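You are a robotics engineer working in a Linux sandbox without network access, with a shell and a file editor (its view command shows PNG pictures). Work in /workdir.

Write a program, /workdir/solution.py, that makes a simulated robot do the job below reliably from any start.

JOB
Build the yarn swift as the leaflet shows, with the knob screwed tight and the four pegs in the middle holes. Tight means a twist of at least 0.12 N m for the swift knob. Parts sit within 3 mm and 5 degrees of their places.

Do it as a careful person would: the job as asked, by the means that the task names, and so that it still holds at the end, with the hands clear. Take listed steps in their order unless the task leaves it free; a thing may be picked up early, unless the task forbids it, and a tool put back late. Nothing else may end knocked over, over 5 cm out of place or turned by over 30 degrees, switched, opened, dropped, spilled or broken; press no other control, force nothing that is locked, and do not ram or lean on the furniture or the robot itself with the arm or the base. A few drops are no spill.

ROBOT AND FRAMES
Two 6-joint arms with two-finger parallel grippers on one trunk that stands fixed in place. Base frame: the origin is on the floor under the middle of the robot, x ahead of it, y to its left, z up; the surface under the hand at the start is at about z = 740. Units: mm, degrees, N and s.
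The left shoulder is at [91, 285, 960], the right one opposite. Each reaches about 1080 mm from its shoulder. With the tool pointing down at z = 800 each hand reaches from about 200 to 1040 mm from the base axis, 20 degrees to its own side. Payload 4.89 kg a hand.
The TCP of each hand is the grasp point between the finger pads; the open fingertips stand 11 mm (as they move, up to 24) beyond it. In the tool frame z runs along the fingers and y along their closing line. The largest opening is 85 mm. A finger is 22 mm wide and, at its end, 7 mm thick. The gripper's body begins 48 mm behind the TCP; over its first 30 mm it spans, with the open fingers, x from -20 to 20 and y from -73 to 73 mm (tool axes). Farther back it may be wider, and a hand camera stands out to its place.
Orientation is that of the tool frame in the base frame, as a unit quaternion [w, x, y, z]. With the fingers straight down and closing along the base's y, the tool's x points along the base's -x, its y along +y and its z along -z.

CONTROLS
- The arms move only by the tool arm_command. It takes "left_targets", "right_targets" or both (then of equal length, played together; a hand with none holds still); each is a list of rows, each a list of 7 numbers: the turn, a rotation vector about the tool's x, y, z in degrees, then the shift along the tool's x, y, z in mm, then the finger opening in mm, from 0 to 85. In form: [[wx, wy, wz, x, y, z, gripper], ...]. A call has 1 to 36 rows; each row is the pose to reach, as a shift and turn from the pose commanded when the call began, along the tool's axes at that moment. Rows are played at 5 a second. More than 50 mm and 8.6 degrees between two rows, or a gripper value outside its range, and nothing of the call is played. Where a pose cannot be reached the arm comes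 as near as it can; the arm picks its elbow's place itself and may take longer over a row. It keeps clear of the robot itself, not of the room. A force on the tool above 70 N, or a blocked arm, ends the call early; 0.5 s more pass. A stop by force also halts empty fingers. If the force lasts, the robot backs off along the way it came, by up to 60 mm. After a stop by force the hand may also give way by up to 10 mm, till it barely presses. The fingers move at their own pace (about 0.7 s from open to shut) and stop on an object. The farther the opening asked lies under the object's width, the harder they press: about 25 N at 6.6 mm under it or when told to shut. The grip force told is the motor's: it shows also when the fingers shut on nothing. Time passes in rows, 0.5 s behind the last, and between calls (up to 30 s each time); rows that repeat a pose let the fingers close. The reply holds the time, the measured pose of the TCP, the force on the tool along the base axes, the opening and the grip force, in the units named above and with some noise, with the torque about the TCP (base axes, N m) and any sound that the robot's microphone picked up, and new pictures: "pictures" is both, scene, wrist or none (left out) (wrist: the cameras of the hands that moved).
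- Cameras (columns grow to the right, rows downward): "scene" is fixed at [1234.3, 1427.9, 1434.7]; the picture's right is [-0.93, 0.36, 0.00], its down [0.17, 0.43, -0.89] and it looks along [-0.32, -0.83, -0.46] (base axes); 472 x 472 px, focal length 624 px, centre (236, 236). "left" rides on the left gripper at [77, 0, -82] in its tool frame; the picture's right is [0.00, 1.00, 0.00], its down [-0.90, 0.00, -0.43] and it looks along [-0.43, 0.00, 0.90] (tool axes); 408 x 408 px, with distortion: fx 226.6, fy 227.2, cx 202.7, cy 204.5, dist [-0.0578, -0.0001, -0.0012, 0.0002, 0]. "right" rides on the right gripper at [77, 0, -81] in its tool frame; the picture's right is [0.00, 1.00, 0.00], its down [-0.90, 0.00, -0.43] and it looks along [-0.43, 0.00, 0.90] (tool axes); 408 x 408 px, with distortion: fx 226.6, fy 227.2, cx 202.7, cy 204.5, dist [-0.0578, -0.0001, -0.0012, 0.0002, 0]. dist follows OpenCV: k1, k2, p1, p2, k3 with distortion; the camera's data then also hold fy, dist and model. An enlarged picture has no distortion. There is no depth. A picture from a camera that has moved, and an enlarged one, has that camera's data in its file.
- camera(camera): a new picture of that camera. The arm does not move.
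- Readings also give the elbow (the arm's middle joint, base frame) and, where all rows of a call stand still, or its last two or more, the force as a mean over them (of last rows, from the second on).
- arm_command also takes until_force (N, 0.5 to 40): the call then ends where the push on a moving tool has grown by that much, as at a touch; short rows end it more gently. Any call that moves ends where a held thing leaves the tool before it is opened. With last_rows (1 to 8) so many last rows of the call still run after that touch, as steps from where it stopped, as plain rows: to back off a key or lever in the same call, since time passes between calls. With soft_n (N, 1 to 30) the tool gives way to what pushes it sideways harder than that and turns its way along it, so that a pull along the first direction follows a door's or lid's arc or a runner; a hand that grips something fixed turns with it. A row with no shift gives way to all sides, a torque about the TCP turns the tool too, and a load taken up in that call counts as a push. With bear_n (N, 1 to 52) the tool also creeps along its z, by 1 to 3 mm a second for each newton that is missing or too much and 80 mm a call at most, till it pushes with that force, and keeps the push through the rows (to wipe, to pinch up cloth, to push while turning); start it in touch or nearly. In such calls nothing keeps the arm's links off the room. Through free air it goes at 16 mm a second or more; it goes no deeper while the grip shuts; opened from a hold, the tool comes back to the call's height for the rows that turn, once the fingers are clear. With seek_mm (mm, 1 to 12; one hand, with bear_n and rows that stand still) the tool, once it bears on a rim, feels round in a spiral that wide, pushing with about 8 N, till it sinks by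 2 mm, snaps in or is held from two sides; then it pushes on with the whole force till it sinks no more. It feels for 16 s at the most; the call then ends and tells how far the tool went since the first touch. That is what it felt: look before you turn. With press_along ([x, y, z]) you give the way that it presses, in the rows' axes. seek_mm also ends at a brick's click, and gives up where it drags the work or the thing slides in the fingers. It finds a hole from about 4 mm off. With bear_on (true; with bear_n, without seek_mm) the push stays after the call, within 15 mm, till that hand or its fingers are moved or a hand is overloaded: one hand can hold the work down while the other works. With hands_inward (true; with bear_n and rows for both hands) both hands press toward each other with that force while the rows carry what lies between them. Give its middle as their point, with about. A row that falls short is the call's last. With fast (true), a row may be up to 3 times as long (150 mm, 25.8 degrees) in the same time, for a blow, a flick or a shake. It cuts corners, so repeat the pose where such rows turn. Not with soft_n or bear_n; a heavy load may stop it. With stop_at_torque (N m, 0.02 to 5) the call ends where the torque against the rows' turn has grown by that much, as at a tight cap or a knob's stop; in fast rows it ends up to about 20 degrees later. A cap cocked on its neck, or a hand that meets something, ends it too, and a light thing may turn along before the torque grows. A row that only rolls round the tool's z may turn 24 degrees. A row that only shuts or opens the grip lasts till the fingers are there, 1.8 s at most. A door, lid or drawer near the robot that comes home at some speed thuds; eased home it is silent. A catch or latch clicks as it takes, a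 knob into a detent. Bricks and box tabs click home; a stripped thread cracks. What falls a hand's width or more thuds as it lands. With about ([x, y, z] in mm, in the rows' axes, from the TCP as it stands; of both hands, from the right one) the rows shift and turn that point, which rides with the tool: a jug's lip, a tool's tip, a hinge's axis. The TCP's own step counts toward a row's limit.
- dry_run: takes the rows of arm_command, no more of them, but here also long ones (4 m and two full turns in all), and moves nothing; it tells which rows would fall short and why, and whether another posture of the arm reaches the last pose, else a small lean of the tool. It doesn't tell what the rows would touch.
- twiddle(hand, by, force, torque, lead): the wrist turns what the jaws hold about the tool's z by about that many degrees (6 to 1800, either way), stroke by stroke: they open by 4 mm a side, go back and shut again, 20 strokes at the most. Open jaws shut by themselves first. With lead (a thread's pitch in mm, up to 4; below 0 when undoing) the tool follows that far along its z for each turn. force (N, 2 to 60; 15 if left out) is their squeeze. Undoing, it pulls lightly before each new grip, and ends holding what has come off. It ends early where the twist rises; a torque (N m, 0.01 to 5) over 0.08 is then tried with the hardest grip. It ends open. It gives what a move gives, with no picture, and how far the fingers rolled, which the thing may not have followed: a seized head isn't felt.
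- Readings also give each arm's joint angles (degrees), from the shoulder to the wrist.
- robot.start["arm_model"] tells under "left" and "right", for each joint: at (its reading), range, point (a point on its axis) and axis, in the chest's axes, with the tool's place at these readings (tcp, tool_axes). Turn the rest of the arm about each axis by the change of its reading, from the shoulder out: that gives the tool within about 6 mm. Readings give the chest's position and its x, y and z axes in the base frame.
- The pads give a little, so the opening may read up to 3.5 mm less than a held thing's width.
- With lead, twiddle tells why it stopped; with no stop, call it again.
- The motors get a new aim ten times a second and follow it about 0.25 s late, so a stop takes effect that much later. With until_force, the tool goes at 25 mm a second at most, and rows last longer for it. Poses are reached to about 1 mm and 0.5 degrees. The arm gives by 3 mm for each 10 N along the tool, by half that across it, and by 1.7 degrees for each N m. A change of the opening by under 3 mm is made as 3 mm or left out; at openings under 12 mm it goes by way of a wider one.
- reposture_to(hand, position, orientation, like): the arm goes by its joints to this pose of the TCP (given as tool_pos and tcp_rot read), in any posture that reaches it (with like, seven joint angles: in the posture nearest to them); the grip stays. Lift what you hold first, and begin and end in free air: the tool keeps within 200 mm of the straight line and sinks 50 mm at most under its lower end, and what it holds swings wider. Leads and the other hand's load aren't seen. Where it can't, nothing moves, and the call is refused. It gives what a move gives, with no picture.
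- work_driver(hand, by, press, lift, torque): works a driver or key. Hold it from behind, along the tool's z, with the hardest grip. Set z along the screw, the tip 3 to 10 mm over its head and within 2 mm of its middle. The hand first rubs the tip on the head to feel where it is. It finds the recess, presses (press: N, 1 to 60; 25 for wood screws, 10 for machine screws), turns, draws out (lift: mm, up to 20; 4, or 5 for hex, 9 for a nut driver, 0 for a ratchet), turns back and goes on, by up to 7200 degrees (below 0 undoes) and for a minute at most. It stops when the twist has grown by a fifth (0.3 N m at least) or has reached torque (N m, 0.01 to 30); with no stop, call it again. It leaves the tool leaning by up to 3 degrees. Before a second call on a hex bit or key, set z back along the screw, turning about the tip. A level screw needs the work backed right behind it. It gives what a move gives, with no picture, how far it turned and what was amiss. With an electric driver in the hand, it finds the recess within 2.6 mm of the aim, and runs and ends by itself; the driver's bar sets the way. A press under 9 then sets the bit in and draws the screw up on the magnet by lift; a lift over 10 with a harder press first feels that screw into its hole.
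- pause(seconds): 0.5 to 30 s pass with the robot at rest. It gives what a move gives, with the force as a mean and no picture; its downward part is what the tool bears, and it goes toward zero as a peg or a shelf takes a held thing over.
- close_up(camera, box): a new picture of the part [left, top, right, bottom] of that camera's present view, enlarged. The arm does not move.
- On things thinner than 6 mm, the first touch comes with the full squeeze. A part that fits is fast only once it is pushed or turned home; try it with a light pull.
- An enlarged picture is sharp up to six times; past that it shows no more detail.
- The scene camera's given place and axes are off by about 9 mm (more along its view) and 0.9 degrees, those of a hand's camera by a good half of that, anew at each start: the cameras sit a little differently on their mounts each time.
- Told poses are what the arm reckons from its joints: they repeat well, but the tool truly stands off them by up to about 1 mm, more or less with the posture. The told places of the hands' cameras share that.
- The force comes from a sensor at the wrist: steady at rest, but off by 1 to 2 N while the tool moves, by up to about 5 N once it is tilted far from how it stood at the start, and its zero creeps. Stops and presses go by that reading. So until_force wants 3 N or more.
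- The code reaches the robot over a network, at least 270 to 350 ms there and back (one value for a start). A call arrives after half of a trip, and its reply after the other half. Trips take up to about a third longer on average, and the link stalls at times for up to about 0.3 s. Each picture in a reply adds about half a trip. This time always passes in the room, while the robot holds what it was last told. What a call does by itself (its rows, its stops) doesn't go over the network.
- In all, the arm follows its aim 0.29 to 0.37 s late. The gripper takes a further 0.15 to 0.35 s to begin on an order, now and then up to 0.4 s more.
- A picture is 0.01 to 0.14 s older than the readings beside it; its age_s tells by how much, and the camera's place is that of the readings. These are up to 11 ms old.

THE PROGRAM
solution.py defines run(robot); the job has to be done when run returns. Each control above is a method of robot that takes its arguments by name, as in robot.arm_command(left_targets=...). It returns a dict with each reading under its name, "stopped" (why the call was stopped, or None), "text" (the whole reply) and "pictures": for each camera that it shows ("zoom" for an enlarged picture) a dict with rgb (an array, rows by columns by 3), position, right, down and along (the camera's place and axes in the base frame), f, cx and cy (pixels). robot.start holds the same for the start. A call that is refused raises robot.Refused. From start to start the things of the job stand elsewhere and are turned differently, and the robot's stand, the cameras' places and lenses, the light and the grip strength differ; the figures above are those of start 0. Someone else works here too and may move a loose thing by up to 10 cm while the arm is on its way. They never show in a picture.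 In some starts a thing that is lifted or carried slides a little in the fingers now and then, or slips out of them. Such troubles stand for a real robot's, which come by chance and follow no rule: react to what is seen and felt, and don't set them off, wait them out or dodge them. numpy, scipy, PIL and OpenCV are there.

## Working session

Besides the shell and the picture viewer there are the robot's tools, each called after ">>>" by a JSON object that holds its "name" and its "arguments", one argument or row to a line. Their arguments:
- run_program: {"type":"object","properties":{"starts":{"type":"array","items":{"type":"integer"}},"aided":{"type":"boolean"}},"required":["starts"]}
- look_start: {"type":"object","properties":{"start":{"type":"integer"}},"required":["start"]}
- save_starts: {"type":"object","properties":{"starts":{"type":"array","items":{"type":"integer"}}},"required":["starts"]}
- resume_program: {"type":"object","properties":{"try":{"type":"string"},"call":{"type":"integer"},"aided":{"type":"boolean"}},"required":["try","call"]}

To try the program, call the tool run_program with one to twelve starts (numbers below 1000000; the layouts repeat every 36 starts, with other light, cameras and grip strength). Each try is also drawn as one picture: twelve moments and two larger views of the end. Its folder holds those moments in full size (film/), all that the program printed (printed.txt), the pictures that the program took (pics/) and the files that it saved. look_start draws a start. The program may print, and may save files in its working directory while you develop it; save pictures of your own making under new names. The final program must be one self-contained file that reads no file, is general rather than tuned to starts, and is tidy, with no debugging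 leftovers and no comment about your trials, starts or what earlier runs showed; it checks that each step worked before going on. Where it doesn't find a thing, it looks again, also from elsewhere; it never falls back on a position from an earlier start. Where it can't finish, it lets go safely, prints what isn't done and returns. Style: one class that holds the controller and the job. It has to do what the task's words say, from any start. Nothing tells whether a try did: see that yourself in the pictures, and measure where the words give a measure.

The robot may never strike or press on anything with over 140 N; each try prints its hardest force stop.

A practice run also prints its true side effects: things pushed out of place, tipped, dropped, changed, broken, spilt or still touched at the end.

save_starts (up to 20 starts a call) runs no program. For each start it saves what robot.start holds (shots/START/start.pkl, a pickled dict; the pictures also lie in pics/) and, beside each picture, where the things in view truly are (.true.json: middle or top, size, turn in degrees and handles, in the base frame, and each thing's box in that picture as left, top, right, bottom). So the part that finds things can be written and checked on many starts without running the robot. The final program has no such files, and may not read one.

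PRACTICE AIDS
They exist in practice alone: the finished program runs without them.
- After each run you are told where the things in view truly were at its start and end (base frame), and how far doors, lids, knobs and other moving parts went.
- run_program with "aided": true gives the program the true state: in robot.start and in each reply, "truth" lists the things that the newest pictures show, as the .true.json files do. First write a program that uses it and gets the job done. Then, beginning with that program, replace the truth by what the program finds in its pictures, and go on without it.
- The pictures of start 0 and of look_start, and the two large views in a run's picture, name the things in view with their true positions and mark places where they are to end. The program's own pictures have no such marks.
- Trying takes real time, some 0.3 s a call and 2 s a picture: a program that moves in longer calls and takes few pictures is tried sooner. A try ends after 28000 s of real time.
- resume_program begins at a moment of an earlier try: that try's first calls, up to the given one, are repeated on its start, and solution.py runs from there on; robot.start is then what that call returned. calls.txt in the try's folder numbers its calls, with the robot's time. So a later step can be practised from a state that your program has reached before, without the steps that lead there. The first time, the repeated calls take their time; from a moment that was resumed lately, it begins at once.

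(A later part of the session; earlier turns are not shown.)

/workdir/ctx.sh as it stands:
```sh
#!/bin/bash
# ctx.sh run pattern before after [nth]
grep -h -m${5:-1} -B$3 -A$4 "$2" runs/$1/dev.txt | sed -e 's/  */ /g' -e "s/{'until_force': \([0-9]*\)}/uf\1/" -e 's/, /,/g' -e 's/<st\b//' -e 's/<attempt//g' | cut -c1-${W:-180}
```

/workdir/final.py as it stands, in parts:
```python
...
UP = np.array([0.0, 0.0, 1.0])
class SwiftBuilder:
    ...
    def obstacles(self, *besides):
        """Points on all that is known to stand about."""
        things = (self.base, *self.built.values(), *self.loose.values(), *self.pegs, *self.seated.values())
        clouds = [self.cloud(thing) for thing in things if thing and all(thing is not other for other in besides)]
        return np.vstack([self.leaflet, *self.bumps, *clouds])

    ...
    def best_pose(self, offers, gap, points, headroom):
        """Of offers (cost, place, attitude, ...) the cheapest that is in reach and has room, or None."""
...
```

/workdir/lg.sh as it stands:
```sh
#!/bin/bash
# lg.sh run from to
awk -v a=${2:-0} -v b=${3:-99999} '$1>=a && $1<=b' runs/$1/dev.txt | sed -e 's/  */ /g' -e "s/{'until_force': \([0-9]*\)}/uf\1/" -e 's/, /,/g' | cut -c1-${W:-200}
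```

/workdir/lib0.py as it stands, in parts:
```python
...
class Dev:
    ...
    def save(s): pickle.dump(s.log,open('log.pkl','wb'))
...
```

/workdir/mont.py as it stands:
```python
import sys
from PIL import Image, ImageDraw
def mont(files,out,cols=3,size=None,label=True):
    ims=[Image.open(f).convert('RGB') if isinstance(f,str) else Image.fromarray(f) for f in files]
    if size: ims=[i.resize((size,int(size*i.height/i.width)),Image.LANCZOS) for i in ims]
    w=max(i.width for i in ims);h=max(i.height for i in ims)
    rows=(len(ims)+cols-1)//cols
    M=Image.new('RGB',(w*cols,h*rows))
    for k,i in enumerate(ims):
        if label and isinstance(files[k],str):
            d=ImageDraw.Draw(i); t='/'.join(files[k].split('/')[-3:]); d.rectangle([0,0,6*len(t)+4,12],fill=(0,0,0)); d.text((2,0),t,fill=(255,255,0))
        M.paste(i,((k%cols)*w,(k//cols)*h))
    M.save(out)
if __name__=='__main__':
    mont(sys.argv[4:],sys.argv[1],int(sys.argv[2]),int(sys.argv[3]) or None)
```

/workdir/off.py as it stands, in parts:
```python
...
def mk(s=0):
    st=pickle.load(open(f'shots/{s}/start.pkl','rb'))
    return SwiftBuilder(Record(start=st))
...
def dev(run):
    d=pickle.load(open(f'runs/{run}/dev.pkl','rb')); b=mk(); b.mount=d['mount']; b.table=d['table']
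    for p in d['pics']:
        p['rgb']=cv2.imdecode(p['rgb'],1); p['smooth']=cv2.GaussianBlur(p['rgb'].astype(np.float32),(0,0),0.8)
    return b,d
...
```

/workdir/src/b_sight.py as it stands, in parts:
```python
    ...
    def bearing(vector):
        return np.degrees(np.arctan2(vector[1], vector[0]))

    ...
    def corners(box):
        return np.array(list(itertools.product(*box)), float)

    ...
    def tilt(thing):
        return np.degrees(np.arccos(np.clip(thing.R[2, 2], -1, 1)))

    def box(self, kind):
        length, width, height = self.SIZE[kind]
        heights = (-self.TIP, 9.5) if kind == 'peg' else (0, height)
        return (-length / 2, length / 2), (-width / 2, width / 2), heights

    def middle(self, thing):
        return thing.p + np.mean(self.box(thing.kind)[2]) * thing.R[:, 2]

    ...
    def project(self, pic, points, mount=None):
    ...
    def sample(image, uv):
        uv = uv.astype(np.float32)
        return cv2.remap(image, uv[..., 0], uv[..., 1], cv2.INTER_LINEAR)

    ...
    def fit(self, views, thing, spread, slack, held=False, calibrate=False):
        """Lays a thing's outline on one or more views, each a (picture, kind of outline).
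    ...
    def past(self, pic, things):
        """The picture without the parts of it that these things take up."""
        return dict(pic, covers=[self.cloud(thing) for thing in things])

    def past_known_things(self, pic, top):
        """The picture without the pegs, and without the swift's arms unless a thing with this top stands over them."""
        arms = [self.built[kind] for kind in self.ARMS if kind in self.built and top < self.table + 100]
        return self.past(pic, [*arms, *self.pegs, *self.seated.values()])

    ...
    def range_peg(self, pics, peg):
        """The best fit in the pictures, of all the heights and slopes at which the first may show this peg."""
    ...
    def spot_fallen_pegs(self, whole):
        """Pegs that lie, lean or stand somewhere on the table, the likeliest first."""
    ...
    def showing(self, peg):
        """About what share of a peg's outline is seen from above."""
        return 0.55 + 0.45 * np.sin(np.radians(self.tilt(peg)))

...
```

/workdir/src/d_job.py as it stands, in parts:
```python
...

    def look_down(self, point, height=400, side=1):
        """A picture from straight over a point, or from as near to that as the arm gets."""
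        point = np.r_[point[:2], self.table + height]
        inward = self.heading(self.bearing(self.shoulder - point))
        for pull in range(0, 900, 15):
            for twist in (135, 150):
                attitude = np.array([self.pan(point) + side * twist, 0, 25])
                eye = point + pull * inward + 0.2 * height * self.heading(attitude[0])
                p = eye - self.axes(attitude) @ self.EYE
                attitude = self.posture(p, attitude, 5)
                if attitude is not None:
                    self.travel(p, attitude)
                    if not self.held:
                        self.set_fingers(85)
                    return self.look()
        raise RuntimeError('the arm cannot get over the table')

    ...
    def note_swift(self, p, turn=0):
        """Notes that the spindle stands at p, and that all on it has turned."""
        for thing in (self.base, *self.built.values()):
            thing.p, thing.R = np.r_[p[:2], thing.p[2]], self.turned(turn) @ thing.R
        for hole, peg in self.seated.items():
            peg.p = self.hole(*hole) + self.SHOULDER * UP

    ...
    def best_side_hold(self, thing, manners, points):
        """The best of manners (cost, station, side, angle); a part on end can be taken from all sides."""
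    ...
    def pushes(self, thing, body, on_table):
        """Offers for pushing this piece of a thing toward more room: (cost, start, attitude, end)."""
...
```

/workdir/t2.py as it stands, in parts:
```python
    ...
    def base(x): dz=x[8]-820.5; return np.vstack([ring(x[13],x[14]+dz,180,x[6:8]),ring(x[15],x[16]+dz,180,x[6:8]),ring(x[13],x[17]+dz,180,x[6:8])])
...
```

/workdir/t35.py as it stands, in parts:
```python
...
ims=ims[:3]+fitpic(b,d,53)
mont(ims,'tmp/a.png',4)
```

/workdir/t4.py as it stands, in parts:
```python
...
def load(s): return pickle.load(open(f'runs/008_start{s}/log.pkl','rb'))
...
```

```bash
cd /workdir && cat t33.py; python3 t33.py | tail -70 | cut -c1-170
```

```text
import re,glob,collections
c=collections.Counter(); n=0; ev=[]
for f in sorted(glob.glob('runs/*/dev.txt')):
    L=open(f).read().split('\n'); last=-99; n+=1; lastcmd=''; take=0; 
    for i,l in enumerate(L):
        if not l.strip(): continue
        try: t=float(l.split()[0])
        except: continue
        if 'FAULT' in l: last=t
        if 'set_fingers<take' in l: take=t
        if 'left the fingers' in l and t-last>20:
            k=re.search(r'the (.*) has left',l)[1]; c[k]+=1
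            prev=[x for x in L[max(0,i-4):i] if ' cmd ' in x][-1]
            ev.append((f.split('/')[1],k,round(t-take,1),re.sub(' +',' ',prev)[7:75]))
print(n,c)
for e in ev:
    if 'arm' in e[1]: print(*e)
114 Counter({'upper arm': 21, 'lower arm': 7, 'collar': 6, 'bush': 6, 'peg': 4})
021_start1 lower arm 4.2 cmd shift_arm<fetch_arm<fit_arm [1054.0, 544.3, 807.9] [131. -6. 35.
021_start1 upper arm 4.3 cmd fetch_arm<fit_arm<st [970.9, 415.4, 807.4] [130. 0. 30.] g 0.0 F
021_start5 upper arm 4.0 cmd shift_arm<fetch_arm<fit_arm [960.7, 468.8, 800.0] [139. 8. 30.] 
021_start5 upper arm 4.0 cmd shift_arm<fetch_arm<fit_arm [959.7, 470.4, 799.9] [142. 8. 30.] 
022_start11 lower arm 6.5 cmd travel<line_up<fit_arm [912.4, 386.4, 854.9] [130. -0. 30.] g 0.
022_start17 upper arm 3.3 cmd travel<line_up<fit_arm [927.0, 645.2, 845.9] [131. 0. 30.] g 24.
022_start17 upper arm 8.0 cmd travel<line_up<fit_arm [852.5, 519.2, 877.6] [89. -0. 30.] g 0.0
022_start5 upper arm 5.9 cmd travel<put_down<shift_arm [993.2, 440.9, 792.6] [131. 0. 30.] g 
022_start8 lower arm 4.2 cmd shift_arm<fetch_arm<fit_arm [1003.4, 674.2, 807.5] [123. -8. 35.
026_start10 upper arm 3.6 cmd travel<put_down<shift_arm [909.9, 520.8, 826.9] [116. 0. 30.] g 
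026_start19 upper arm 4.2 cmd fetch_arm<fit_arm<build [921.9, 451.0, 804.8] [128. -0. 30.] g 0
027_start3 lower arm 6.6 cmd fetch_arm<fit_arm<build [1013.0, 503.8, 815.4] [127. -0. 30.] g 
034_start46 upper arm 8.3 cmd travel<put_down<shift_arm [906.9, 520.4, 827.5] [116. -0. 30.] g
036_start48 lower arm 6.9 cmd fetch_arm<fit_arm<build [982.8, 656.4, 816.3] [135. 0. 30.] g 0.
040_start72 upper arm 4.2 cmd shift_arm<fetch_arm<fit_arm [1003.0, 567.1, 806.8] [120. -2. 30.
040_start72 lower arm 6.4 cmd fetch_arm<fit_arm<build [704.6, 251.4, 804.5] [119. 0. 30.] g 0.
040_start76 lower arm 6.4 cmd fetch_arm<fit_arm<build [1024.2, 564.1, 815.8] [144. -0. 30.] g 
041_start10 upper arm 6.4 cmd fetch_arm<fit_arm<build [909.3, 519.8, 806.4] [116. -0. 30.] g 0
041_start53 upper arm 6.3 cmd fetch_arm<fit_arm<build [926.6, 644.7, 814.4] [131. 0. 30.] g 0.
041_start75 upper arm 10.3 cmd travel<line_up<fit_arm [969.1, 432.0, 868.1] [127. 0. 30.] g 0.0
041_start75 upper arm 10.3 cmd travel<line_up<fit_arm [965.3, 436.0, 867.9] [128. 0. 30.] g 0.0
041_start76 upper arm 6.4 cmd shift_arm<fetch_arm<fit_arm [1033.7, 510.5, 805.5] [144. 0. 30.]
046_start77 upper arm 6.5 cmd fetch_arm<fit_arm<build [858.7, 559.5, 807.6] [138. 0. 30.] g 0.
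046_start77 upper arm 6.8 cmd fetch_arm<fit_arm<build [856.9, 559.5, 807.5] [138. -0. 30.] g 0
047_start86 upper arm 6.2 cmd fetch_arm<fit_arm<build [998.9, 467.8, 812.1] [141. -0. 30.] g 0
047_start91 upper arm 8.2 cmd travel<line_up<fit_arm [922.4, 451.8, 837.2] [128. -0. 30.] g 0.
047_start91 upper arm 6.7 cmd fetch_arm<fit_arm<build [922.2, 455.3, 807.2] [127. -0. 30.] g 0
047_start91 upper arm 6.7 cmd fetch_arm<fit_arm<build [921.5, 457.1, 807.1] [126. -0. 30.] g 0
```

```bash
cd /workdir && W=175 ./lg.sh 048_start110 455 473.3 | head -14; echo; W=175 ./lg.sh 048_start110 495 545 | grep -v 'fit_built\|travel' | head -30; echo; W=150 ./ctx.sh 047_start84 'cmd start_knob' 0 2
```

```text
 456.0 cmd travel<take_disc<fetch_disc [485.7,129.6,836.9] [110. 0. -0.] g 48.1 F [0.4,-0.4,-0.2] 
 456.0 fit#282 take_disc [(75,'knob')] m0.96 n1 [485.7 130.7 759.6] d [-0.1 0.2 -0.6] [0. 0. 0.]
 456.0 fit#283 take_disc [(73,'knob'),(75,'knob')] m0.94 n2 [485.8 130.4 760.1] d [ 0.1 -0.3 0.5] [0. 0. 0.]
 456.0 fit#284 take_disc [(75,'knob')] m0.94 n1 [485.8 130.4 760.1] d [0. 0. 0.] [0. 0. 0.]
 458.7 cmd settle<take<take [485.7,130.9,837.0] [110. 0. 0.] g 48.1 F [0.1,0.3,0.1] 
 460.3 cmd settle<take<take [485.7,130.8,836.9] [110. 0. -0.] g 48.1 F [0.3,0.0,0.1] 
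 463.9 cmd take<take<take_disc [485.9,129.9,790.8] [110. -0. 0.] g 48.1 F [0.3,-0.7,0.5] uf5 
 466.1 cmd set_fingers<take<take [485.9,129.9,790.9] [110. -0. 0.] g 31.6 F [0.2,-0.8,0.8] 
 467.9 cmd take_disc<fetch_disc<screw_knob [486.2,129.6,825.6] [110. -0. 0.] g 31.6 F [0.5,-0.3,-0.8] load [486.2 130.1 794.8] 
 469.1 cmd travel<line_up<start_knob [485.9,129.9,855.7] [110. -0. 0.] g 31.6 F [0.2,-0.2,-0.5] load [485.9 130.4 824.9] 
 473.3 cmd travel<line_up<start_knob [853.6,392.2,878.5] [125. -0. 0.] g 31.6 F [0.1,-0.3,-0.8] load [853.3 392.7 847.7] 
 473.3 fit#285 check_load [(77,'knob')] m0.61 n1 [853. 393.3 846.7] d [-0.7 0.1 -1.1] [0. 0. 0.]
 473.3 fit#286 check_load [(77,'knob')] m0.73 n1 [850.2 396.9 842.6] d [-4.6 -0.3 -4. ] [-0.7 4.5 0. ]
 473.3 fit#287 fit_built_arms [(76,'arm')] m1.00 n3 [868.3 371.1 785.1] d [ 0.2 -0.1 -1.1] [ 0. 0. -0.]

 495.0 cmd draw_back<build<run [868.7,374.0,870.2] [-83. -1. 5.] g 31.6 F [0.9,0.1,-0.7] uf10 load [868.8 371.1 834. ] 
 504.2 fit#290 check_load [(80,'knob')] m0.74 n1 [853.7 391.9 846.1] d [-0.6 -0.3 -0.2] [0. 0. 0.]
 504.2 fit#293 check_spindle [(81,'spindle')] m0.99 n1 [868.4 371. 740.1] d [0.2 0.2 0. ] [0. 0. 0.]
 507.4 cmd line_up<start_knob<screw_knob [869.8,367.9,871.6] [125. -0. 5.] g 31.6 F [0.0,0.2,-0.4] load [867.6 370.7 835.2] 
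 509.0 cmd settle<line_up<start_knob [871.0,368.9,859.9] [125. -1. 5.] g 31.6 F [0.3,0.1,0.2] load [868.9 371.9 823.5] 
 510.6 cmd settle<line_up<start_knob [869.6,367.4,859.1] [125. -1. 5.] g 31.6 F [-0.1,-0.1,0.2] load [867.5 370.4 822.7] 
 513.8 cmd start_knob<screw_knob<build [869.8,367.2,852.3] [125. -1. 5.] g 31.6 F [-0.1,0.1,1.1] uf4 TOUCH load [867.7 370.2 815.9] 
 520.0 cmd start_knob<screw_knob<build [868.6,374.6,852.2] [-83. -0. 4.] g 31.6 F [3.2,-0.9,3.8] {'bear_n': 4} load [869.2 370.9 815.8] 
 523.4 cmd start_knob<screw_knob<build [867.8,374.7,855.8] [-83. -1. 5.] g 31.6 F [1.2,-0.6,-0.1] uf3 load [868.3 371. 819.4] 
 523.4 !!!!! RuntimeError('the knob has not caught its thread')
 525.8 cmd draw_back<build<run [868.0,374.6,869.8] [-83. -1. 5.] g 31.6 F [0.7,-0.2,-1.2] uf10 load [868.5 370.9 833.4] 
 538.4 cmd settle<put_down<put_back [485.7,129.8,813.0] [110. -0. 1.] g 31.3 F [-0.1,-0.4,0.3] load [483.4 135.6 776.9] 
 541.3 cmd put_down<put_back<build [485.8,129.6,791.0] [110. -0. 0.] g 31.3 F [-0.1,0.1,0.8] uf4 TOUCH load [483.5 135.5 755. ] 
 543.3 cmd set_fingers<release<put_down [485.8,129.7,791.0] [110. -0. 1.] g 46.1 F [0.2,0.0,-0.2] 

 298.6 cmd start_knob<screw_knob<build [821.0,420.5,853.3] [85. 0. 0.] g 31.6 F [-0.4,0.1,1.3] uf4 TOUCH load [820.6 422.4 821.6] 
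 304.8 cmd start_knob<screw_knob<build [821.2,423.4,851.6] [-124. 0. 0.] g 31.2 F [-1.6,-2.8,4.5] {'bear_n': 4} load [820.7 421.5 819.9] 
 306.9 cmd start_knob<screw_knob<build [821.2,423.3,851.6] [-124. 0. 0.] g 31.2 F [-0.7,-0.7,0.1] uf3 TOUCH load [820.8 421.4 819.9] 
```

```bash
cd /workdir && export OMP_NUM_THREADS=1 OPENBLAS_NUM_THREADS=1 && cat > t38.py <<'E'
import re,glob,collections,numpy as np
ms=collections.defaultdict(list); seen=set()
for f in sorted(glob.glob('runs/0[2-4]*/dev.txt')):
    L=[re.sub(' +',' ',l) for l in open(f) if 'check_load' in l and 'arm' not in l]
    i=0
    while i<len(L):
        l=L[i]; k=re.search(r"'(\w+)'",l)[1]; m=float(re.search(r' m([\d.]+)',l)[1]); d=np.array(re.search(r' d \[(.*?)\]',l)[1].split(),float)
        ms[k].append((m,*d))
        if m<0.7 or abs(d).max()>1.6:
            two=i+1<len(L) and L[i+1].split()[0]==l.split()[0]
            print(f.split('/')[1],l.split()[1],k,m,d,'->',re.sub(r'.* m([\d.]+) n\d \[.*?\] d',r'\1',L[i+1]).strip() if two else '')
            i+=two
        i+=1
for k,v in ms.items(): v=np.array(v); print(k,len(v),np.percentile(v[:,0],[5,25,50]).round(2),np.median(v[:,1:],0),v[:,1:].std(0).round(2))
for f in sorted(glob.glob('runs/*/dev.txt')):
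    L=open(f).read().split('\n'); last=-99; take=0
    for i,l in enumerate(L):
        try: t=float(l.split()[0])
        except: continue
        if 'FAULT' in l: last=t
        if 'set_fingers<take' in l: take=t
        if 'left the fingers' in l and t-last>20 and 'arm' not in l:
            prev=[x for x in L[max(0,i-4):i] if ' cmd ' in x][-1]
            print(f.split('/')[1],re.search(r'the (.*) has left',l)[1],round(t-take,1),re.sub(' +',' ',prev)[7:75])
E
python3 t38.py
```

```text
021_start0 fit#199 collar 0.69 [-0.1  0.  -0.4] -> 0.80 [-1.1 0. -1.1] [-0.5 0.3 0. ]
021_start0 fit#225 knob 0.8 [-1.7  0.  -1. ] -> 
021_start1 fit#278 collar 0.83 [-1.6  0.2 -1.9] -> 
021_start1 fit#303 knob 0.81 [-1.7  0.1 -1.6] -> 
022_start10 fit#149 bush 0.89 [-1.5 -0.7 -2. ] -> 
022_start15 fit#212 collar 0.69 [-0.4 -0.  -0.2] -> 0.78 [-2. 0.1 -2. ] [ 1. 1.7 -0. ]
022_start17 fit#217 collar 0.81 [ 0.7  0.  -2.3] -> 
022_start5 fit#205 collar 0.9 [-2.1 -0.4 -4.9] -> 
022_start6 fit#236 knob 0.91 [-2.3 -0.2 -1. ] -> 
026_start10 fit#123 bush 0.95 [-1.8 -0.3 -1.6] -> 
026_start10 fit#193 collar 0.8 [-1.7 -0.3 -2.7] -> 
026_start12 fit#226 bush 0.86 [-1.3 -0.2 -1.7] -> 
026_start12 fit#276 collar 0.92 [-0.7  0.1 -4.1] -> 
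026_start16 fit#181 collar 0.83 [-0.1 -0.3 -3.1] -> 
026_start18 fit#196 collar 0.91 [-2.2 -0.4 -2.3] -> 
027_start0 fit#267 collar 0.69 [-0.4  0.3 -0.4] -> 0.75 [-1.4 0. -1.3] [ 0.2 1.6 -0. ]
027_start1 fit#238 collar 0.82 [-1.2  0.3 -2. ] -> 
027_start3 fit#315 collar 0.79 [-2.2 -0.6 -2.5] -> 
027_start4 fit#152 bush 0.83 [-1.5 -0.  -1.7] -> 
027_start4 fit#316 knob 0.67 [-2.2  0.5 -1.1] -> 0.70 [-0.7 0. -1. ] [-0.3 -0.2 0. ]
027_start4 fit#349 knob 0.66 [-3.  -0.  -1.1] -> 0.72 [-2.1 -0.1 -1.9] [-0.1 1.4 0. ]
027_start4 fit#354 knob 0.68 [-0.3 -0.1 -0.6] -> 0.75 [-3.4 -0.2 -2.9] [-0. 2.6 0. ]
027_start4 fit#398 knob 0.69 [-1.9 -0.3 -0.9] -> 0.75 [-3. -0.4 -2.8] [-0.2 1.9 0. ]
027_start4 fit#403 knob 0.65 [-0.6  0.5 -0.7] -> 0.72 [-0.7 0. -0.7] [-0.2 -0.2 -0. ]
027_start4 fit#408 knob 0.65 [-0.3  0.4 -0.1] -> 0.68 [ 0.2 -0.1 0.1] [-0.1 -0.9 0. ]
027_start5 fit#142 bush 0.99 [-1.8  0.2 -2. ] -> 
027_start5 fit#419 knob 0.43 [-2.1 -0.4  1.4] -> 0.54 [-1.1 0.5 -1.2] [-0.9 -3.1 -0. ]
027_start5 fit#424 knob 0.62 [-0.8 -1.8 -0.4] -> 0.56 [-3.5 0. -3. ] [-0.6 1.9 -0. ]
027_start5 fit#451 knob 0.45 [ 0.3 -0.8  1.8] -> 0.82 [-9. -0.3 -5.3] [ 0.4 12. 0. ]
027_start5 fit#470 knob 0.69 [ 0.8 -0.2  1.7] -> 0.68 [-1.5 0.1 0.1] [-0.4 3.1 -0. ]
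027_start5 fit#475 knob 0.6 [0.4 0.  0.6] -> 0.61 [ 1.3 -0.1 2. ] [-0.1 0.2 0. ]
029_start6 fit#205 bush 0.87 [-1.9  0.3 -1.6] -> 
029_start7 fit#155 bush 0.92 [-1.7 -1.3 -1.9] -> 
033_start46 fit#114 bush 0.87 [-0.7 -0.1 -1.9] -> 
034_start45 fit#170 collar 0.79 [-1.9 -0.6 -1.9] -> 
034_start45 fit#217 knob 0.78 [-2.2 -0.5 -1.2] -> 
036_start42 fit#241 knob 0.77 [-1.7  0.4 -0.6] -> 
036_start48 fit#236 collar 0.83 [-1.5  0.2 -1.8] -> 
036_start50 fit#187 collar 0.87 [-1.9 -0.2 -2.3] -> 
036_start52 fit#285 knob 0.81 [-1.  -0.  -1.9] -> 
040_start54 fit#153 bush 0.88 [-1.2  0.2 -2. ] -> 
040_start73 fit#363 knob 0.75 [-1.7 -0.3 -1.8] -> 
040_start74 fit#329 knob 0.79 [-1.9 -0.4 -1.9] -> 
040_start75 fit#201 collar 0.86 [-1.9  0.7 -2.2] -> 
040_start76 fit#259 collar 0.76 [ 0.1  0.4 -2.1] -> 
041_start10 fit#106 bush 0.84 [-1.2 -0.2 -2.1] -> 
041_start12 fit#230 knob 0.91 [-2.3 -0.3 -1. ] -> 
047_start86 fit#126 bush 0.88 [-2.2 -0.9 -1.7] -> 
048_start109 fit#114 bush 0.87 [-1.5  0.3 -2.2] -> 
048_start110 fit#238 collar 0.93 [-1.9 -0.2 -2. ] -> 
048_start110 fit#285 knob 0.61 [-0.7  0.1 -1.1] -> 0.73 [-4.6 -0.3 -4. ] [-0.7 4.5 0. ]
048_start112 fit#226 collar 0.88 [-1.7 -0.4 -2.2] -> 
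048_start113 fit#468 knob 0.77 [-1.7 -0.2 -1.4] -> 
048_start114 fit#141 bush 0.86 [-0.5  0.1 -1.8] -> 
bush 106 [0.8  0.82 0.84] [-0.2  0.1 -0.7] [0.59 0.39 0.57]
collar 72 [0.72 0.79 0.8 ] [-0.1  0.  -0.2] [0.86 0.41 1.18]
knob 83 [0.62 0.75 0.81] [-1.  -0.1 -0.8] [0.63 0.44 0.67]
020_start7 collar 4.2 cmd fetch_disc<fit_disc<st [588.3, 154.1, 819.8] [30. 0. 0.] g 0.0 F
021_start3 bush 4.2 cmd fetch_disc<fit_disc<st [622.9, 170.0, 819.5] [-20. -0. 0.] g 0.0
022_start10 peg 7.6 cmd travel<aim_peg<fit_peg [693.4, 149.1, 927.7] [110. 0. 0.] g 0.0 
022_start11 bush 17.4 md slide_on<fit_disc<st [866.6, 248.6, 811.8] [105. 0. 0.] g 7.9 F [
022_start16 bush 7.6 md travel<line_up<fit_disc [778.3, 233.7, 875.5] [-17. -0. 0.] g 0.0
026_start19 peg 8.6 cmd travel<aim_peg<fit_peg [716.1, 99.7, 942.7] [110. 0. -0.] g 0.0 
027_start1 collar 8.3 cmd travel<line_up<fit_disc [426.1, 145.9, 821.4] [90. 0. 0.] g 0.0 
031_start14 bush 25.6 cmd travel<put_down<set_aside [757.5, 176.2, 800.8] [30. 0. -1.] g 0
034_start44 bush 5.4 md travel<line_up<fit_disc [539.6, 280.5, 878.1] [-20. -0. -0.] g 39
036_start42 peg 12.3 cmd travel<aim_peg<fit_peg [842.0, 197.4, 958.2] [110. -0. 0.] g 0.0
036_start48 collar 6.5 cmd take_disc<fetch_disc<fit_disc [421.7, 256.6, 820.3] [100. 0. -0.
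036_start50 collar 10.1 cmd travel<line_up<fit_disc [734.6, 246.1, 865.4] [57. -1. 0.] g 0.0
040_start74 peg 32.9 cmd settle<fit_peg<build [1056.0, 348.5, 937.0] [ 10. 2. -31.] g 0.0
041_start53 collar 8.5 cmd travel<line_up<fit_disc [446.6, 259.9, 940.1] [90. 0. 0.] g 0.0 
046_start77 bush 8.0 md travel<line_up<fit_disc [611.8, 222.7, 879.8] [-10. -0. 0.] g 0.0
047_start86 collar 9.3 cmd travel<line_up<fit_disc [664.9, 211.3, 859.8] [61. 0. 0.] g 0.0 
```

```bash
cd /workdir && export OMP_NUM_THREADS=1 OPENBLAS_NUM_THREADS=1 && cat > t39.py <<'E'
import re,glob,collections,numpy as np
top=collections.defaultdict(list)
for f in sorted(glob.glob('runs/04[0178]*/dev.txt')):
    step=None; zs=[]
    for l in open(f):
        if '=====' in l:
            if zs: top[step].append(int(max(zs)))
            step=l.split('=====')[1].split()[0]; zs=[]
        m=re.search(r'cmd travel<(line_up|aim_peg).* load \[(.*?)\]',l)
        if m: zs.append(float(m[2].split()[2]))
for k,v in top.items(): print(k,len(v),np.percentile(v,[0,25,50,75,90,100]))
E
python3 t39.py; grep -n '!!!!!\|FAULT\|=====' runs/048_start114/dev.txt | tail -16 | cut -c1-120; cat > t40.py <<'E'
from off import *
b,d=dev('048_start114')
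ps=[p for p in d['pics'] if 'look_down' in p['who'] and 'dist' in p]
t0=[s['t'] for s in d['snaps'] if s['step']==6 and s['again']][0]
print(t0); ims=[]
mid=np.array([942,257,781.])
for p in ps:
    if t0<p['t']<t0+150:
        u,v=b.project(p,mid).astype(int)
        if 40<u<368 and 40<v<368:
            im=cv2.resize(p['rgb'][max(v-68,0):v+68,max(u-68,0):u+68],(408,408),interpolation=cv2.INTER_CUBIC); cv2.putText(im,f"p{p['id']} t{p['t']:.0f}",(3,14),0,0.5,(255,255,0),1); ims.append(im)
mont(ims[:8],'tmp/a.png',4)
E
python3 t40.py
```

```text
bush 29 [846.  847.  854.  856.  885.2 915. ]
lower 29 [863. 864. 865. 865. 867. 879.]
upper 26 [863. 865. 866. 895. 896. 927.]
collar 26 [840. 855. 885. 914. 915. 915.]
knob 26 [846.  854.5 911.  914.  915.  915. ]
peg 91 [ 949.  951.  952.  981. 1011. 1068.]
174: 376.4 ===== knob screwed tight
224: 610.3 ===== peg 1 in a middle hole
236: 643.8 FAULT drop peg [952. 235. 953.]
239: 648.1 !!!!! RuntimeError('the peg has left the fingers')
300: 986.4 ===== peg 2 in a middle hole
324:1034.0 ===== peg 3 in a middle hole
347:1078.0 ===== peg 4 in a middle hole
356:1111.2 !!!!! RuntimeError('no peg is left in the board')
393:1430.4 !!!!! RuntimeError('no peg is left in the board')
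430:1735.0 !!!!! RuntimeError('no peg is left in the board')
467:2045.7 !!!!! RuntimeError('no peg is left in the board')
504:2369.3 !!!!! RuntimeError('no peg is left in the board')
541:2676.4 !!!!! RuntimeError('no peg is left in the board')
578:2999.7 !!!!! RuntimeError('no peg is left in the board')
614:3334.5 !!!!! RuntimeError('no peg is left in the board')
615:3334.5 ===== hands clear
650.2
```

View /workdir/tmp/a.png

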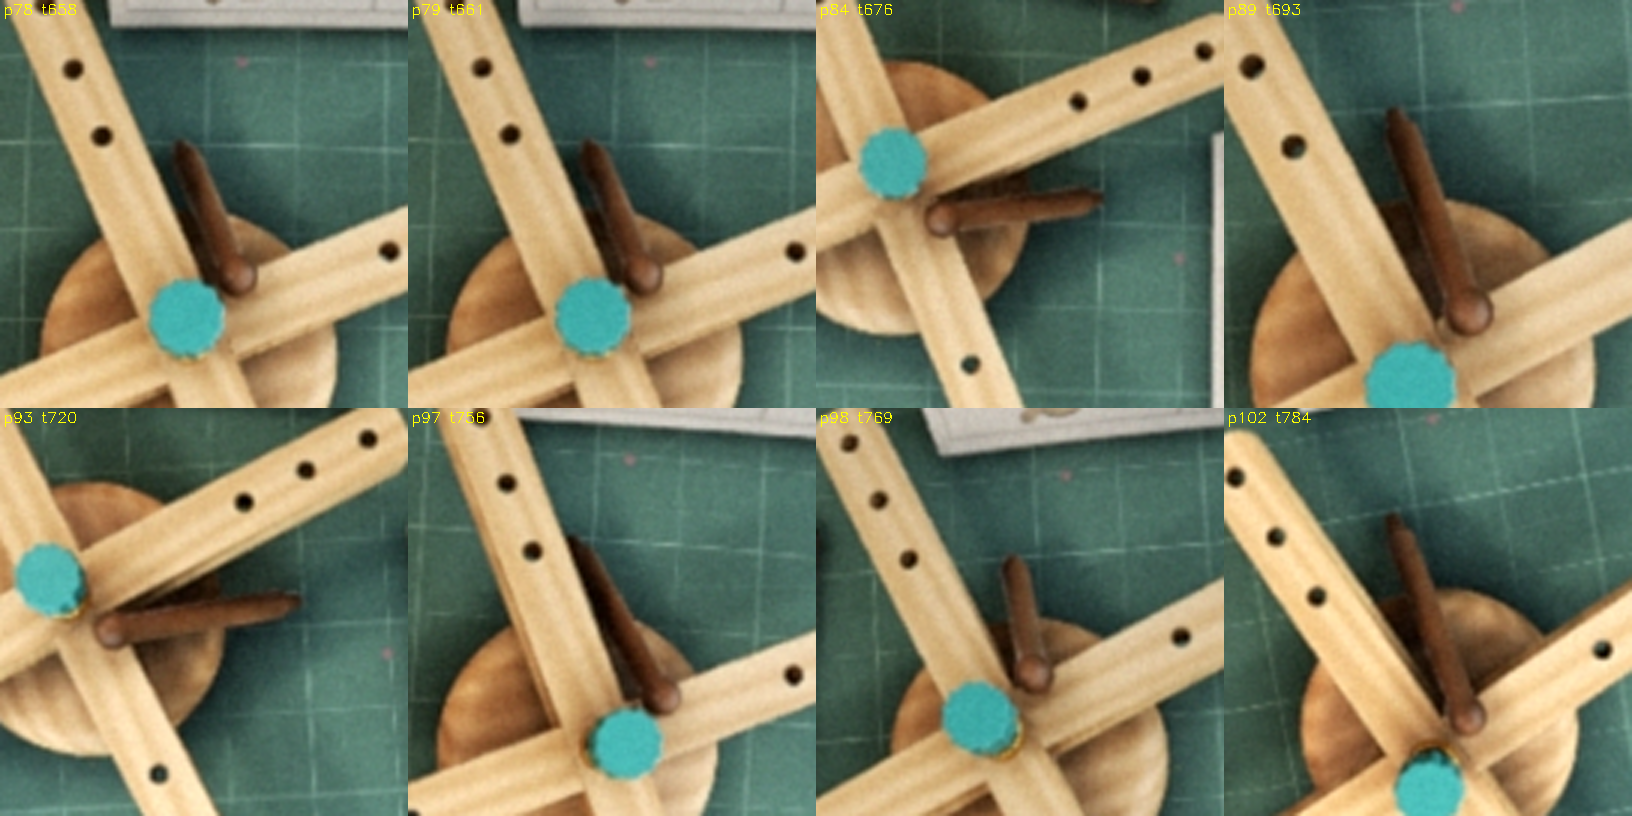

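```bash
cd /workdir && export OMP_NUM_THREADS=1 OPENBLAS_NUM_THREADS=1 && W=170 ./lg.sh 048_start114 650 800 | grep -v ' cmd ' | head -20; cat > t41.py <<'E'
from off import *
b,d=dev('048_start114')
s=[s for s in d['snaps'] if s['step']==6 and s['again']][0]; b.__dict__.update(s['state'])
import collections
best={}
for i,f in enumerate(d['fits']):
    t=d['pics'][f['views'][0][0]]['t']
    if 650<t<800 and f['res'].kind=='peg' and np.linalg.norm((b.middle(f['res'])-[942,257,781])[:2])<40:
        k=(f['who'],tuple(v[0] for v in f['views']))
        if k not in best or f['match']>best[k][1]['match']: best[k]=(i,f)
for k,(i,f) in best.items(): print(i,k,round(f['match'],2),f['res'].p.round(),b.middle(f['res']).round(),round(b.tilt(f['res'])))
E
python3 t41.py
```

```text
 660.7 fit#273 peg_stands [(80,'seated peg')] m0.16 n0 [850.2 181.1 913.7] d [-0.9 -3.9 3.1] [-3.3 -0.4 0. ]
 660.7 fit#274 peg_stands [(81,'seated peg')] m0.15 n0 [945.7 440.4 911. ] d [-2.1 3.3 0.4] [-0.4 0.1 0. ]
 660.7 fit#275 peg_stands [(82,'seated peg')] m0.20 n0 [1028.7 268.4 911. ] d [3.2 5.6 0.5] [ 2.7 -1.7 0. ]
 660.7 fit#276 peg_stands [(83,'seated peg')] m0.29 n0 [769.8 367.8 908.3] d [-3.6 8.5 -2.2] [1.8 1. 0. ]
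 676.2 fit#277 peg_stands [(85,'seated peg')] m0.25 n0 [847. 193.1 909.8] d [-4.1 8.1 -0.8] [0.9 0.8 0. ]
 676.2 fit#278 peg_stands [(86,'seated peg')] m0.15 n0 [940.4 438.7 910.7] d [-7.4 1.6 0.2] [-1.1 1.3 0. ]
 676.2 fit#279 peg_stands [(87,'seated peg')] m0.24 n0 [1026.3 270. 913. ] d [0.8 7.3 2.5] [2.6 0.3 0. ]
 676.2 fit#280 peg_stands [(88,'seated peg')] m0.13 n0 [782.2 358.1 907.2] d [ 8.9 -1.3 -3.3] [-0.4 -4. 0. ]
281 ('spot_pegs', (89,)) 0.39 [929. 271. 866.] [929. 271. 810.] 0
307 ('fit_fallen_peg', (89,)) 0.65 [982. 242. 749.] [939. 269. 774.] 117
412 ('spot_pegs', (93,)) 0.29 [905. 257. 867.] [905. 257. 811.] 0
440 ('fit_fallen_peg', (93,)) 0.62 [910. 262. 849.] [942. 249. 804.] 38
661 ('fit_fallen_peg', (97,)) 0.92 [903. 281. 799.] [945. 257. 770.] 59
685 ('spot_pegs', (98,)) 0.34 [920. 286. 867.] [921. 287. 811.] 1
717 ('fit_fallen_peg', (98,)) 0.39 [918. 279. 782.] [919. 281. 838.] 178
816 ('spot_pegs', (102,)) 0.31 [929. 283. 867.] [929. 283. 811.] 0
851 ('fit_fallen_peg', (102,)) 0.74 [919. 243. 771.] [929. 235. 825.] 167
```

```bash
cd /workdir && export OMP_NUM_THREADS=1 OPENBLAS_NUM_THREADS=1 && grep -l 'find_fallen_peg' t*.py; cat > t42.py <<'E'
from off import *
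import glob
out=[]
for p in sorted(glob.glob('runs/*/dev.txt')):
    if 'the peg has left' not in open(p).read() and 'does not stand in' not in open(p).read() and 'find_fallen_peg' not in open(p).read(): continue
    run=p.split('/')[1]
    try: d=pickle.load(open(f'runs/{run}/dev.pkl','rb'))
    except Exception: continue
    if 'snaps' not in d: continue
    ids=[q['id'] for q in d['pics'] if 'dist' in q and 'overviews' in q['who']]
    # groups of searches, by snapshot
    for k,s in enumerate(d['snaps']):
        if s['step']>=6 and 'peg' in s['state']['loose'] and not s['state']['held']:
            t1=d['snaps'][k+1]['t'] if k+1<len(d['snaps']) else 1e9
            fs=[f for f in d['fits'] if s['t']<=d['pics'][f['views'][0][0]]['t']<t1]
            pics=sorted({f['views'][0][0] for f in fs if f['who']=='fit_fallen_peg' and 'dist' in d['pics'][f['views'][0][0]]})
            two=[f for f in fs if f['who']=='range_peg' and len(f['views'])==2 and f['match']>0.62]
            first=two and max([f for f in two if f['views']==two[0]['views']],key=lambda f:f['match'])
            print(run,k,round(s['t']),len(pics),first and (first['res'].p.round(),round(np.degrees(np.arccos(first['res'].R[2,2]))),round(first['match'],2)))
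E
python3 t42.py 2>&1 | cut -c1-120
```

```text
026_start19 18 1174 4 []
026_start19 19 1352 2 []
034_start43 7 516 1 []
034_start44 8 640 1 []
034_start44 9 719 12 []
034_start44 13 1034 3 []
034_start44 14 1150 3 []
034_start44 15 1267 3 []
034_start44 16 1382 3 []
034_start44 18 1571 3 []
034_start44 20 1759 0 []
034_start45 7 617 12 []
034_start45 8 766 12 []
034_start45 12 1049 3 []
034_start45 13 1168 3 []
034_start45 14 1286 3 []
034_start45 15 1406 3 []
034_start45 16 1524 3 []
034_start45 17 1641 3 []
034_start45 18 1758 3 []
034_start45 19 1875 0 []
034_start46 13 796 1 []
034_start47 7 607 0 []
034_start47 9 671 2 []
036_start42 7 685 1 []
036_start42 8 760 11 []
036_start42 9 934 0 []
036_start42 12 1049 2 []
036_start48 10 709 1 []
036_start48 11 783 6 []
036_start48 12 897 1 []
036_start49 7 502 7 []
036_start49 8 630 12 []
036_start50 8 575 0 []
036_start50 11 680 1 []
036_start50 12 747 1 []
040_start72 18 1072 0 []
040_start74 9 796 0 []
040_start75 11 785 0 []
040_start75 13 857 4 (array([972., 219., 746.]), 92, np.float64(0.79))
040_start75 14 1020 4 (array([972., 219., 746.]), 92, np.float64(0.76))
040_start75 15 1170 3 (array([971., 220., 751.]), 90, np.float64(0.71))
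040_start75 16 1288 4 (array([970., 219., 750.]), 89, np.float64(0.67))
040_start75 17 1394 4 (array([970., 219., 751.]), 89, np.float64(0.68))
040_start75 18 1529 4 (array([974., 218., 741.]), 97, np.float64(0.76))
040_start75 19 1662 4 (array([970., 219., 750.]), 90, np.float64(0.62))
040_start75 20 1773 0 []
040_start76 11 822 3 (array([746., 160., 749.]), 90, np.float64(0.76))
040_start76 13 1068 1 (array([764.,  18., 749.]), 90, np.float64(0.85))
040_start76 14 1145 1 (array([763.,  18., 748.]), 90, np.float64(0.84))
040_start76 15 1226 1 (array([764.,  19., 748.]), 90, np.float64(0.88))
040_start76 16 1308 1 (array([763.,  18., 749.]), 90, np.float64(0.83))
040_start76 17 1397 1 (array([763.,  18., 748.]), 90, np.float64(0.86))
040_start76 18 1480 1 (array([764.,  18., 748.]), 90, np.float64(0.87))
040_start76 19 1563 1 (array([764.,  18., 749.]), 90, np.float64(0.87))
040_start76 20 1643 0 []
048_start111 8 670 0 []
048_start114 8 650 11 []
048_start114 12 1111 11 []
048_start114 13 1430 11 []
048_start114 14 1735 11 []
048_start114 15 2046 11 []
048_start114 16 2369 11 []
048_start114 17 2676 11 []
048_start114 18 3000 11 []
048_start114 19 3334 0 []
```

```bash
cd /workdir && export OMP_NUM_THREADS=1 OPENBLAS_NUM_THREADS=1 && cat > t43.py <<'E'
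from off import *
import copy,time
def setup(run,k):
    b,d=dev(run); b.shoulder=d['shoulder']; b.__dict__.update(copy.deepcopy(d['snaps'][k]['state'])); return b,d
b,d=setup('040_start75',14); peg=b.loose['peg']; print(peg.p.round(),b.middle(peg).round(),b.base.p.round(),list(b.seated),b.bearing(b.built['lower arm'].R[:,0]))
by_ball=[(a/5,0,1,a) for a in (0,10,20,30,40,45,50)]
manners=[(abs(s+50)/10+abs(a-90)/5,s,sd,a) for s,sd,a in itertools.product((0,-30,-50,-70,-90),(1,-1),(90,70,110,50,130))]
def offers(b,t,pieces): return [o for pc in pieces for o in b.pushes(t,t.p+b.corners(pc)@t.R.T,lambda p:100)]
for turn in range(0,91,15):
    pts=b.obstacles(peg); x,y,z=b.box('peg')
    print(turn,bool(b.best_side_hold(peg,by_ball,pts)),bool(b.best_side_hold(peg,manners,pts)),bool(b.best_pose(offers(b,peg,[(x,y,(t-16,t)) for t in (8,-50,-105)]),0,pts,45)))
    b.note_swift(b.base.p,15)
b,d=dev('048_start112'); k=[i for i,s in enumerate(d['snaps']) if s['step']==5][3]; b,d=setup('048_start112',k); kn=b.loose['knob']; print(kn.p.round(),b.middle(kn).round(),b.tilt(kn),b.base.p.round())
manners=[(0,11,side,a) for side in (1,-1) for a in range(0,181,10)]
for turn in range(0,91,15):
    pts=b.obstacles(kn)
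    print(turn,bool(b.best_side_hold(kn,manners,pts)),bool(b.best_pose(offers(b,kn,[b.box('knob')]),0,pts,45)))
    b.note_swift(b.base.p,15)
E
python3 t43.py
```

```text
[972. 219. 746.] [950. 168. 748.] [839. 234. 741.] [('upper arm', -1)] 110.63769447646854
0 False True False
15 False False True
30 False False True
45 False False True
60 False True True
75 False True True
90 False True True
[748. 294. 748.] [745. 285. 754.] 55.881222506594824 [833. 256. 741.]
0 False False
15 False False
30 False False
45 False False
60 True True
75 False False
90 False False
```

```bash
cd /workdir && export OMP_NUM_THREADS=1 OPENBLAS_NUM_THREADS=1 && cat > t44.py <<'E'
from off import *
import copy,time
cases=[('048_start114',8,(942,257,781),8),('040_start75',14,(950,168,748),4),('036_start49',8,None,5),('036_start42',8,None,5),('034_start45',7,None,5),('034_start44',9,None,5)]
for run,k,true,n in cases:
    b,d=dev(run); b.__dict__.update(copy.deepcopy(d['snaps'][k]['state'])); t0=d['snaps'][k]['t']; t1=d['snaps'][k+1]['t']
    ids=sorted({f['views'][0][0] for f in d['fits'] if f['who']=='fit_fallen_peg' and 'dist' in d['pics'][f['views'][0][0]] and t0<=d['pics'][f['views'][0][0]]['t']<t1})[:n]
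    for thr in map(float,sys.argv[1:]):
        def pk(pic,top):
            arms=[b.built[k] for k in b.ARMS if k in b.built and top<b.table+thr]
            return b.past(pic,[*arms,*b.pegs,*b.seated.values()])
        b.past_known_things=pk; out=[]
        for i in ids:
            r=b.spot_fallen_pegs(d['pics'][i])[:3]
            out.append(' '.join(('T' if true and np.linalg.norm((b.middle(x)-true)[:2])<22 else 'f' if true else '%d,%d:'%tuple(b.middle(x)[:2]))+'%.2f'%x.match for x in r) or '-')
        print(run,thr,' | '.join(out))
E
time python3 t44.py 100 50
```

```text
048_start114 100.0 f0.62 f0.62 f0.63 | f0.75 f0.63 f0.67 | - | f0.64 f0.67 f0.67 | - | f0.64 | f0.66 f0.65 f0.64 | f0.61
048_start114 50.0 f0.62 | f0.75 T0.71 f0.63 | - | f0.64 f0.64 | - | f0.64 | f0.66 f0.65 f0.64 | -
040_start75 100.0 T0.64 | f0.72 | T0.63 | T0.76 T0.69 T0.63
040_start75 50.0 T0.64 | f0.72 | T0.63 | T0.76 T0.63
036_start49 100.0 814,357:0.75 812,360:0.73 | 818,354:0.68 | - | - | 812,353:0.77 810,355:0.77 809,358:0.68
036_start49 50.0 814,357:0.75 812,360:0.73 | 818,354:0.68 | - | 804,362:0.71 785,366:0.68 | 812,353:0.77 810,355:0.77 809,358:0.68
036_start42 100.0 - | - | 792,537:0.62 793,539:0.64 751,498:0.60 | 495,264:0.73 628,386:0.67 551,316:0.65 | -
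036_start42 50.0 - | - | 929,373:0.67 793,539:0.64 751,498:0.60 | 495,264:0.73 628,386:0.67 551,316:0.65 | -
034_start45 100.0 788,407:0.86 | 790,409:0.81 | - | 809,406:0.92 790,407:0.61 | 788,410:0.75
034_start45 50.0 788,407:0.86 | 790,409:0.81 | - | 809,406:0.92 790,407:0.61 | 788,410:0.75
034_start44 100.0 675,551:0.67 656,532:0.64 670,553:0.63 | - | 697,656:0.65 | 620,539:0.68 470,400:0.73 585,497:0.66 | -
034_start44 50.0 675,551:0.67 656,532:0.64 670,553:0.63 | - | 697,656:0.65 | 620,539:0.68 470,400:0.73 585,497:0.66 | -
real	4m40.840s
user	4m41.526s
sys	0m3.540s
```

```bash
cd /workdir && export OMP_NUM_THREADS=1 OPENBLAS_NUM_THREADS=1 && cat > t45.py <<'E'
from off import *
import glob
b=mk(); seen=set()
def col(p,pts):
    im=cv2.GaussianBlur(cv2.imdecode(p['rgb'],1).astype(np.float32),(0,0),0.8); uv=b.project(p,pts); ok=(uv>1).all(1)&(uv<406).all(1)
    return b.sample(im,uv[ok][None])[0] if ok.any() else np.zeros((0,3))
for f in sorted(glob.glob('runs/04[0178]*/dev.pkl'))[::-1]:
    s=f.split('start')[1].split('/')[0]
    if s in seen: continue
    d=pickle.load(open(f,'rb')); b.mount=d['mount']; P=[];W=[]
    for x in d['fits']:
        p=d['pics'][x['views'][0][0]]
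        if x['who']=='spot_pegs' and x['match']>0.8 and np.any(x['mount']): P.append(col(p,x['res'].p-np.outer([0,20,40,60,80],UP)))
        if x['who']=='spot_arms' and x['match']>0.8 and np.any(x['mount']): W.append(col(p,x['res'].p+np.array([[k,0,18] for k in (-70,-50,50,70)])@x['res'].R.T))
    if not P or not W: continue
    seen.add(s); P=np.vstack(P);W=np.vstack(W); q=lambda v:np.percentile(v,[10,50,90]).round(2)
    if len(seen)%2: print(s,'peg',np.median(P,0).round(),'r/g',q(P[:,0]/P[:,1]),'g',q(P[:,1]).round(),'wood',np.median(W,0).round(),q(W[:,0]/W[:,1])[1])
E
python3 t45.py
```

```text
114 peg [87. 55. 31.] r/g [1.36 1.61 1.92] g [ 29.  55. 104.] wood [229. 198. 151.] 1.15
112 peg [54. 31. 15.] r/g [1.44 1.76 2.05] g [18. 31. 79.] wood [242. 210. 167.] 1.14
110 peg [96. 60. 35.] r/g [1.32 1.54 1.67] g [ 42.  60. 123.] wood [243. 213. 164.] 1.15
108 peg [59. 37. 21.] r/g [1.25 1.56 1.77] g [ 24.  37. 112.] wood [228. 211. 173.] 1.1
90 peg [74. 47. 27.] r/g [1.31 1.52 1.78] g [26. 47. 99.] wood [242. 209. 161.] 1.15
88 peg [110.  74.  48.] r/g [1.28 1.48 1.69] g [ 42.  74. 134.] wood [254. 230. 187.] 1.1
86 peg [76. 51. 27.] r/g [1.29 1.52 1.73] g [ 32.  51. 106.] wood [248. 223. 174.] 1.11
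84 peg [107.  79.  51.] r/g [1.2  1.36 1.51] g [ 41.  79. 134.] wood [236. 214. 168.] 1.11
75 peg [69. 44. 25.] r/g [1.38 1.55 1.68] g [ 29.  44. 110.] wood [254. 242. 203.] 1.04
50 peg [85. 56. 33.] r/g [1.26 1.47 1.65] g [ 39.  56. 124.] wood [239. 226. 183.] 1.07
10 peg [93. 64. 40.] r/g [1.25 1.43 1.62] g [ 45.  64. 141.] wood [255. 242. 192.] 1.05
73 peg [112.  76.  46.] r/g [1.31 1.49 1.76] g [ 41.  76. 149.] wood [254. 252. 199.] 1.01
55 peg [63. 41. 24.] r/g [1.37 1.5  1.59] g [21. 41. 69.] wood [221. 213. 182.] 1.05
```

```bash
cd /workdir && export OMP_NUM_THREADS=1 OPENBLAS_NUM_THREADS=1 && cat > t46.py <<'E'
from off import *
import copy,time
b,d=dev('048_start114'); k=8; b.__dict__.update(copy.deepcopy(d['snaps'][k]['state']))
P=d['pics']; r=b.range_peg([P[97],P[89],P[93]],d['fits'][661]['res']); print(r.p.round(1),b.middle(r).round(1),b.tilt(r),r.match)
ims=[]
for i in (89,93,97,98,102):
    p=P[i]; f1=b.fit([(p,'peg')],r,(8,8,8,6,6,0),8); f2=b.fit([(b.past_known_things(p,800),'peg')],r,(8,8,8,6,6,0),8)
    print(i,'open %.2f %d masked %.2f %d need %d'%(f1.match,f1.worth,f2.match,f2.worth,90*b.showing(r)))
    R,G,B=np.moveaxis(p['smooth'],2,0)
    old=((R/(G+1)-1.06)/0.17).clip(0,1)*(R>1.2*B); new=((R/(G+1)-1.2)/0.25).clip(0,1)*((170-G)/70).clip(0,1)
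    u,v=b.project(p,b.base.p).astype(int); sl=np.s_[max(v-100,0):v+100,max(u-100,0):u+100]
    if i in(89,93,98,102): ims.append([cv2.resize(x[sl],(300,300)) for x in (p['rgb'],np.dstack([old*255]*3).astype(np.uint8),np.dstack([new*255]*3).astype(np.uint8))])
from PIL import Image
Image.fromarray(np.hstack([np.vstack(c) for c in ims])).save('tmp/a.png')
E
python3 t46.py
```

```text
[901.4 281.8 803.2] [942.3 257.7 773.5] 57.98109280513019 0.4935064935064935
89 open 0.43 41 masked 0.50 34 need 83
93 open 0.86 192 masked 0.88 129 need 83
97 open 0.49 66 masked 1.00 68 need 83
98 open 0.69 75 masked 0.84 69 need 83
102 open 0.76 160 masked 0.62 54 need 83
```

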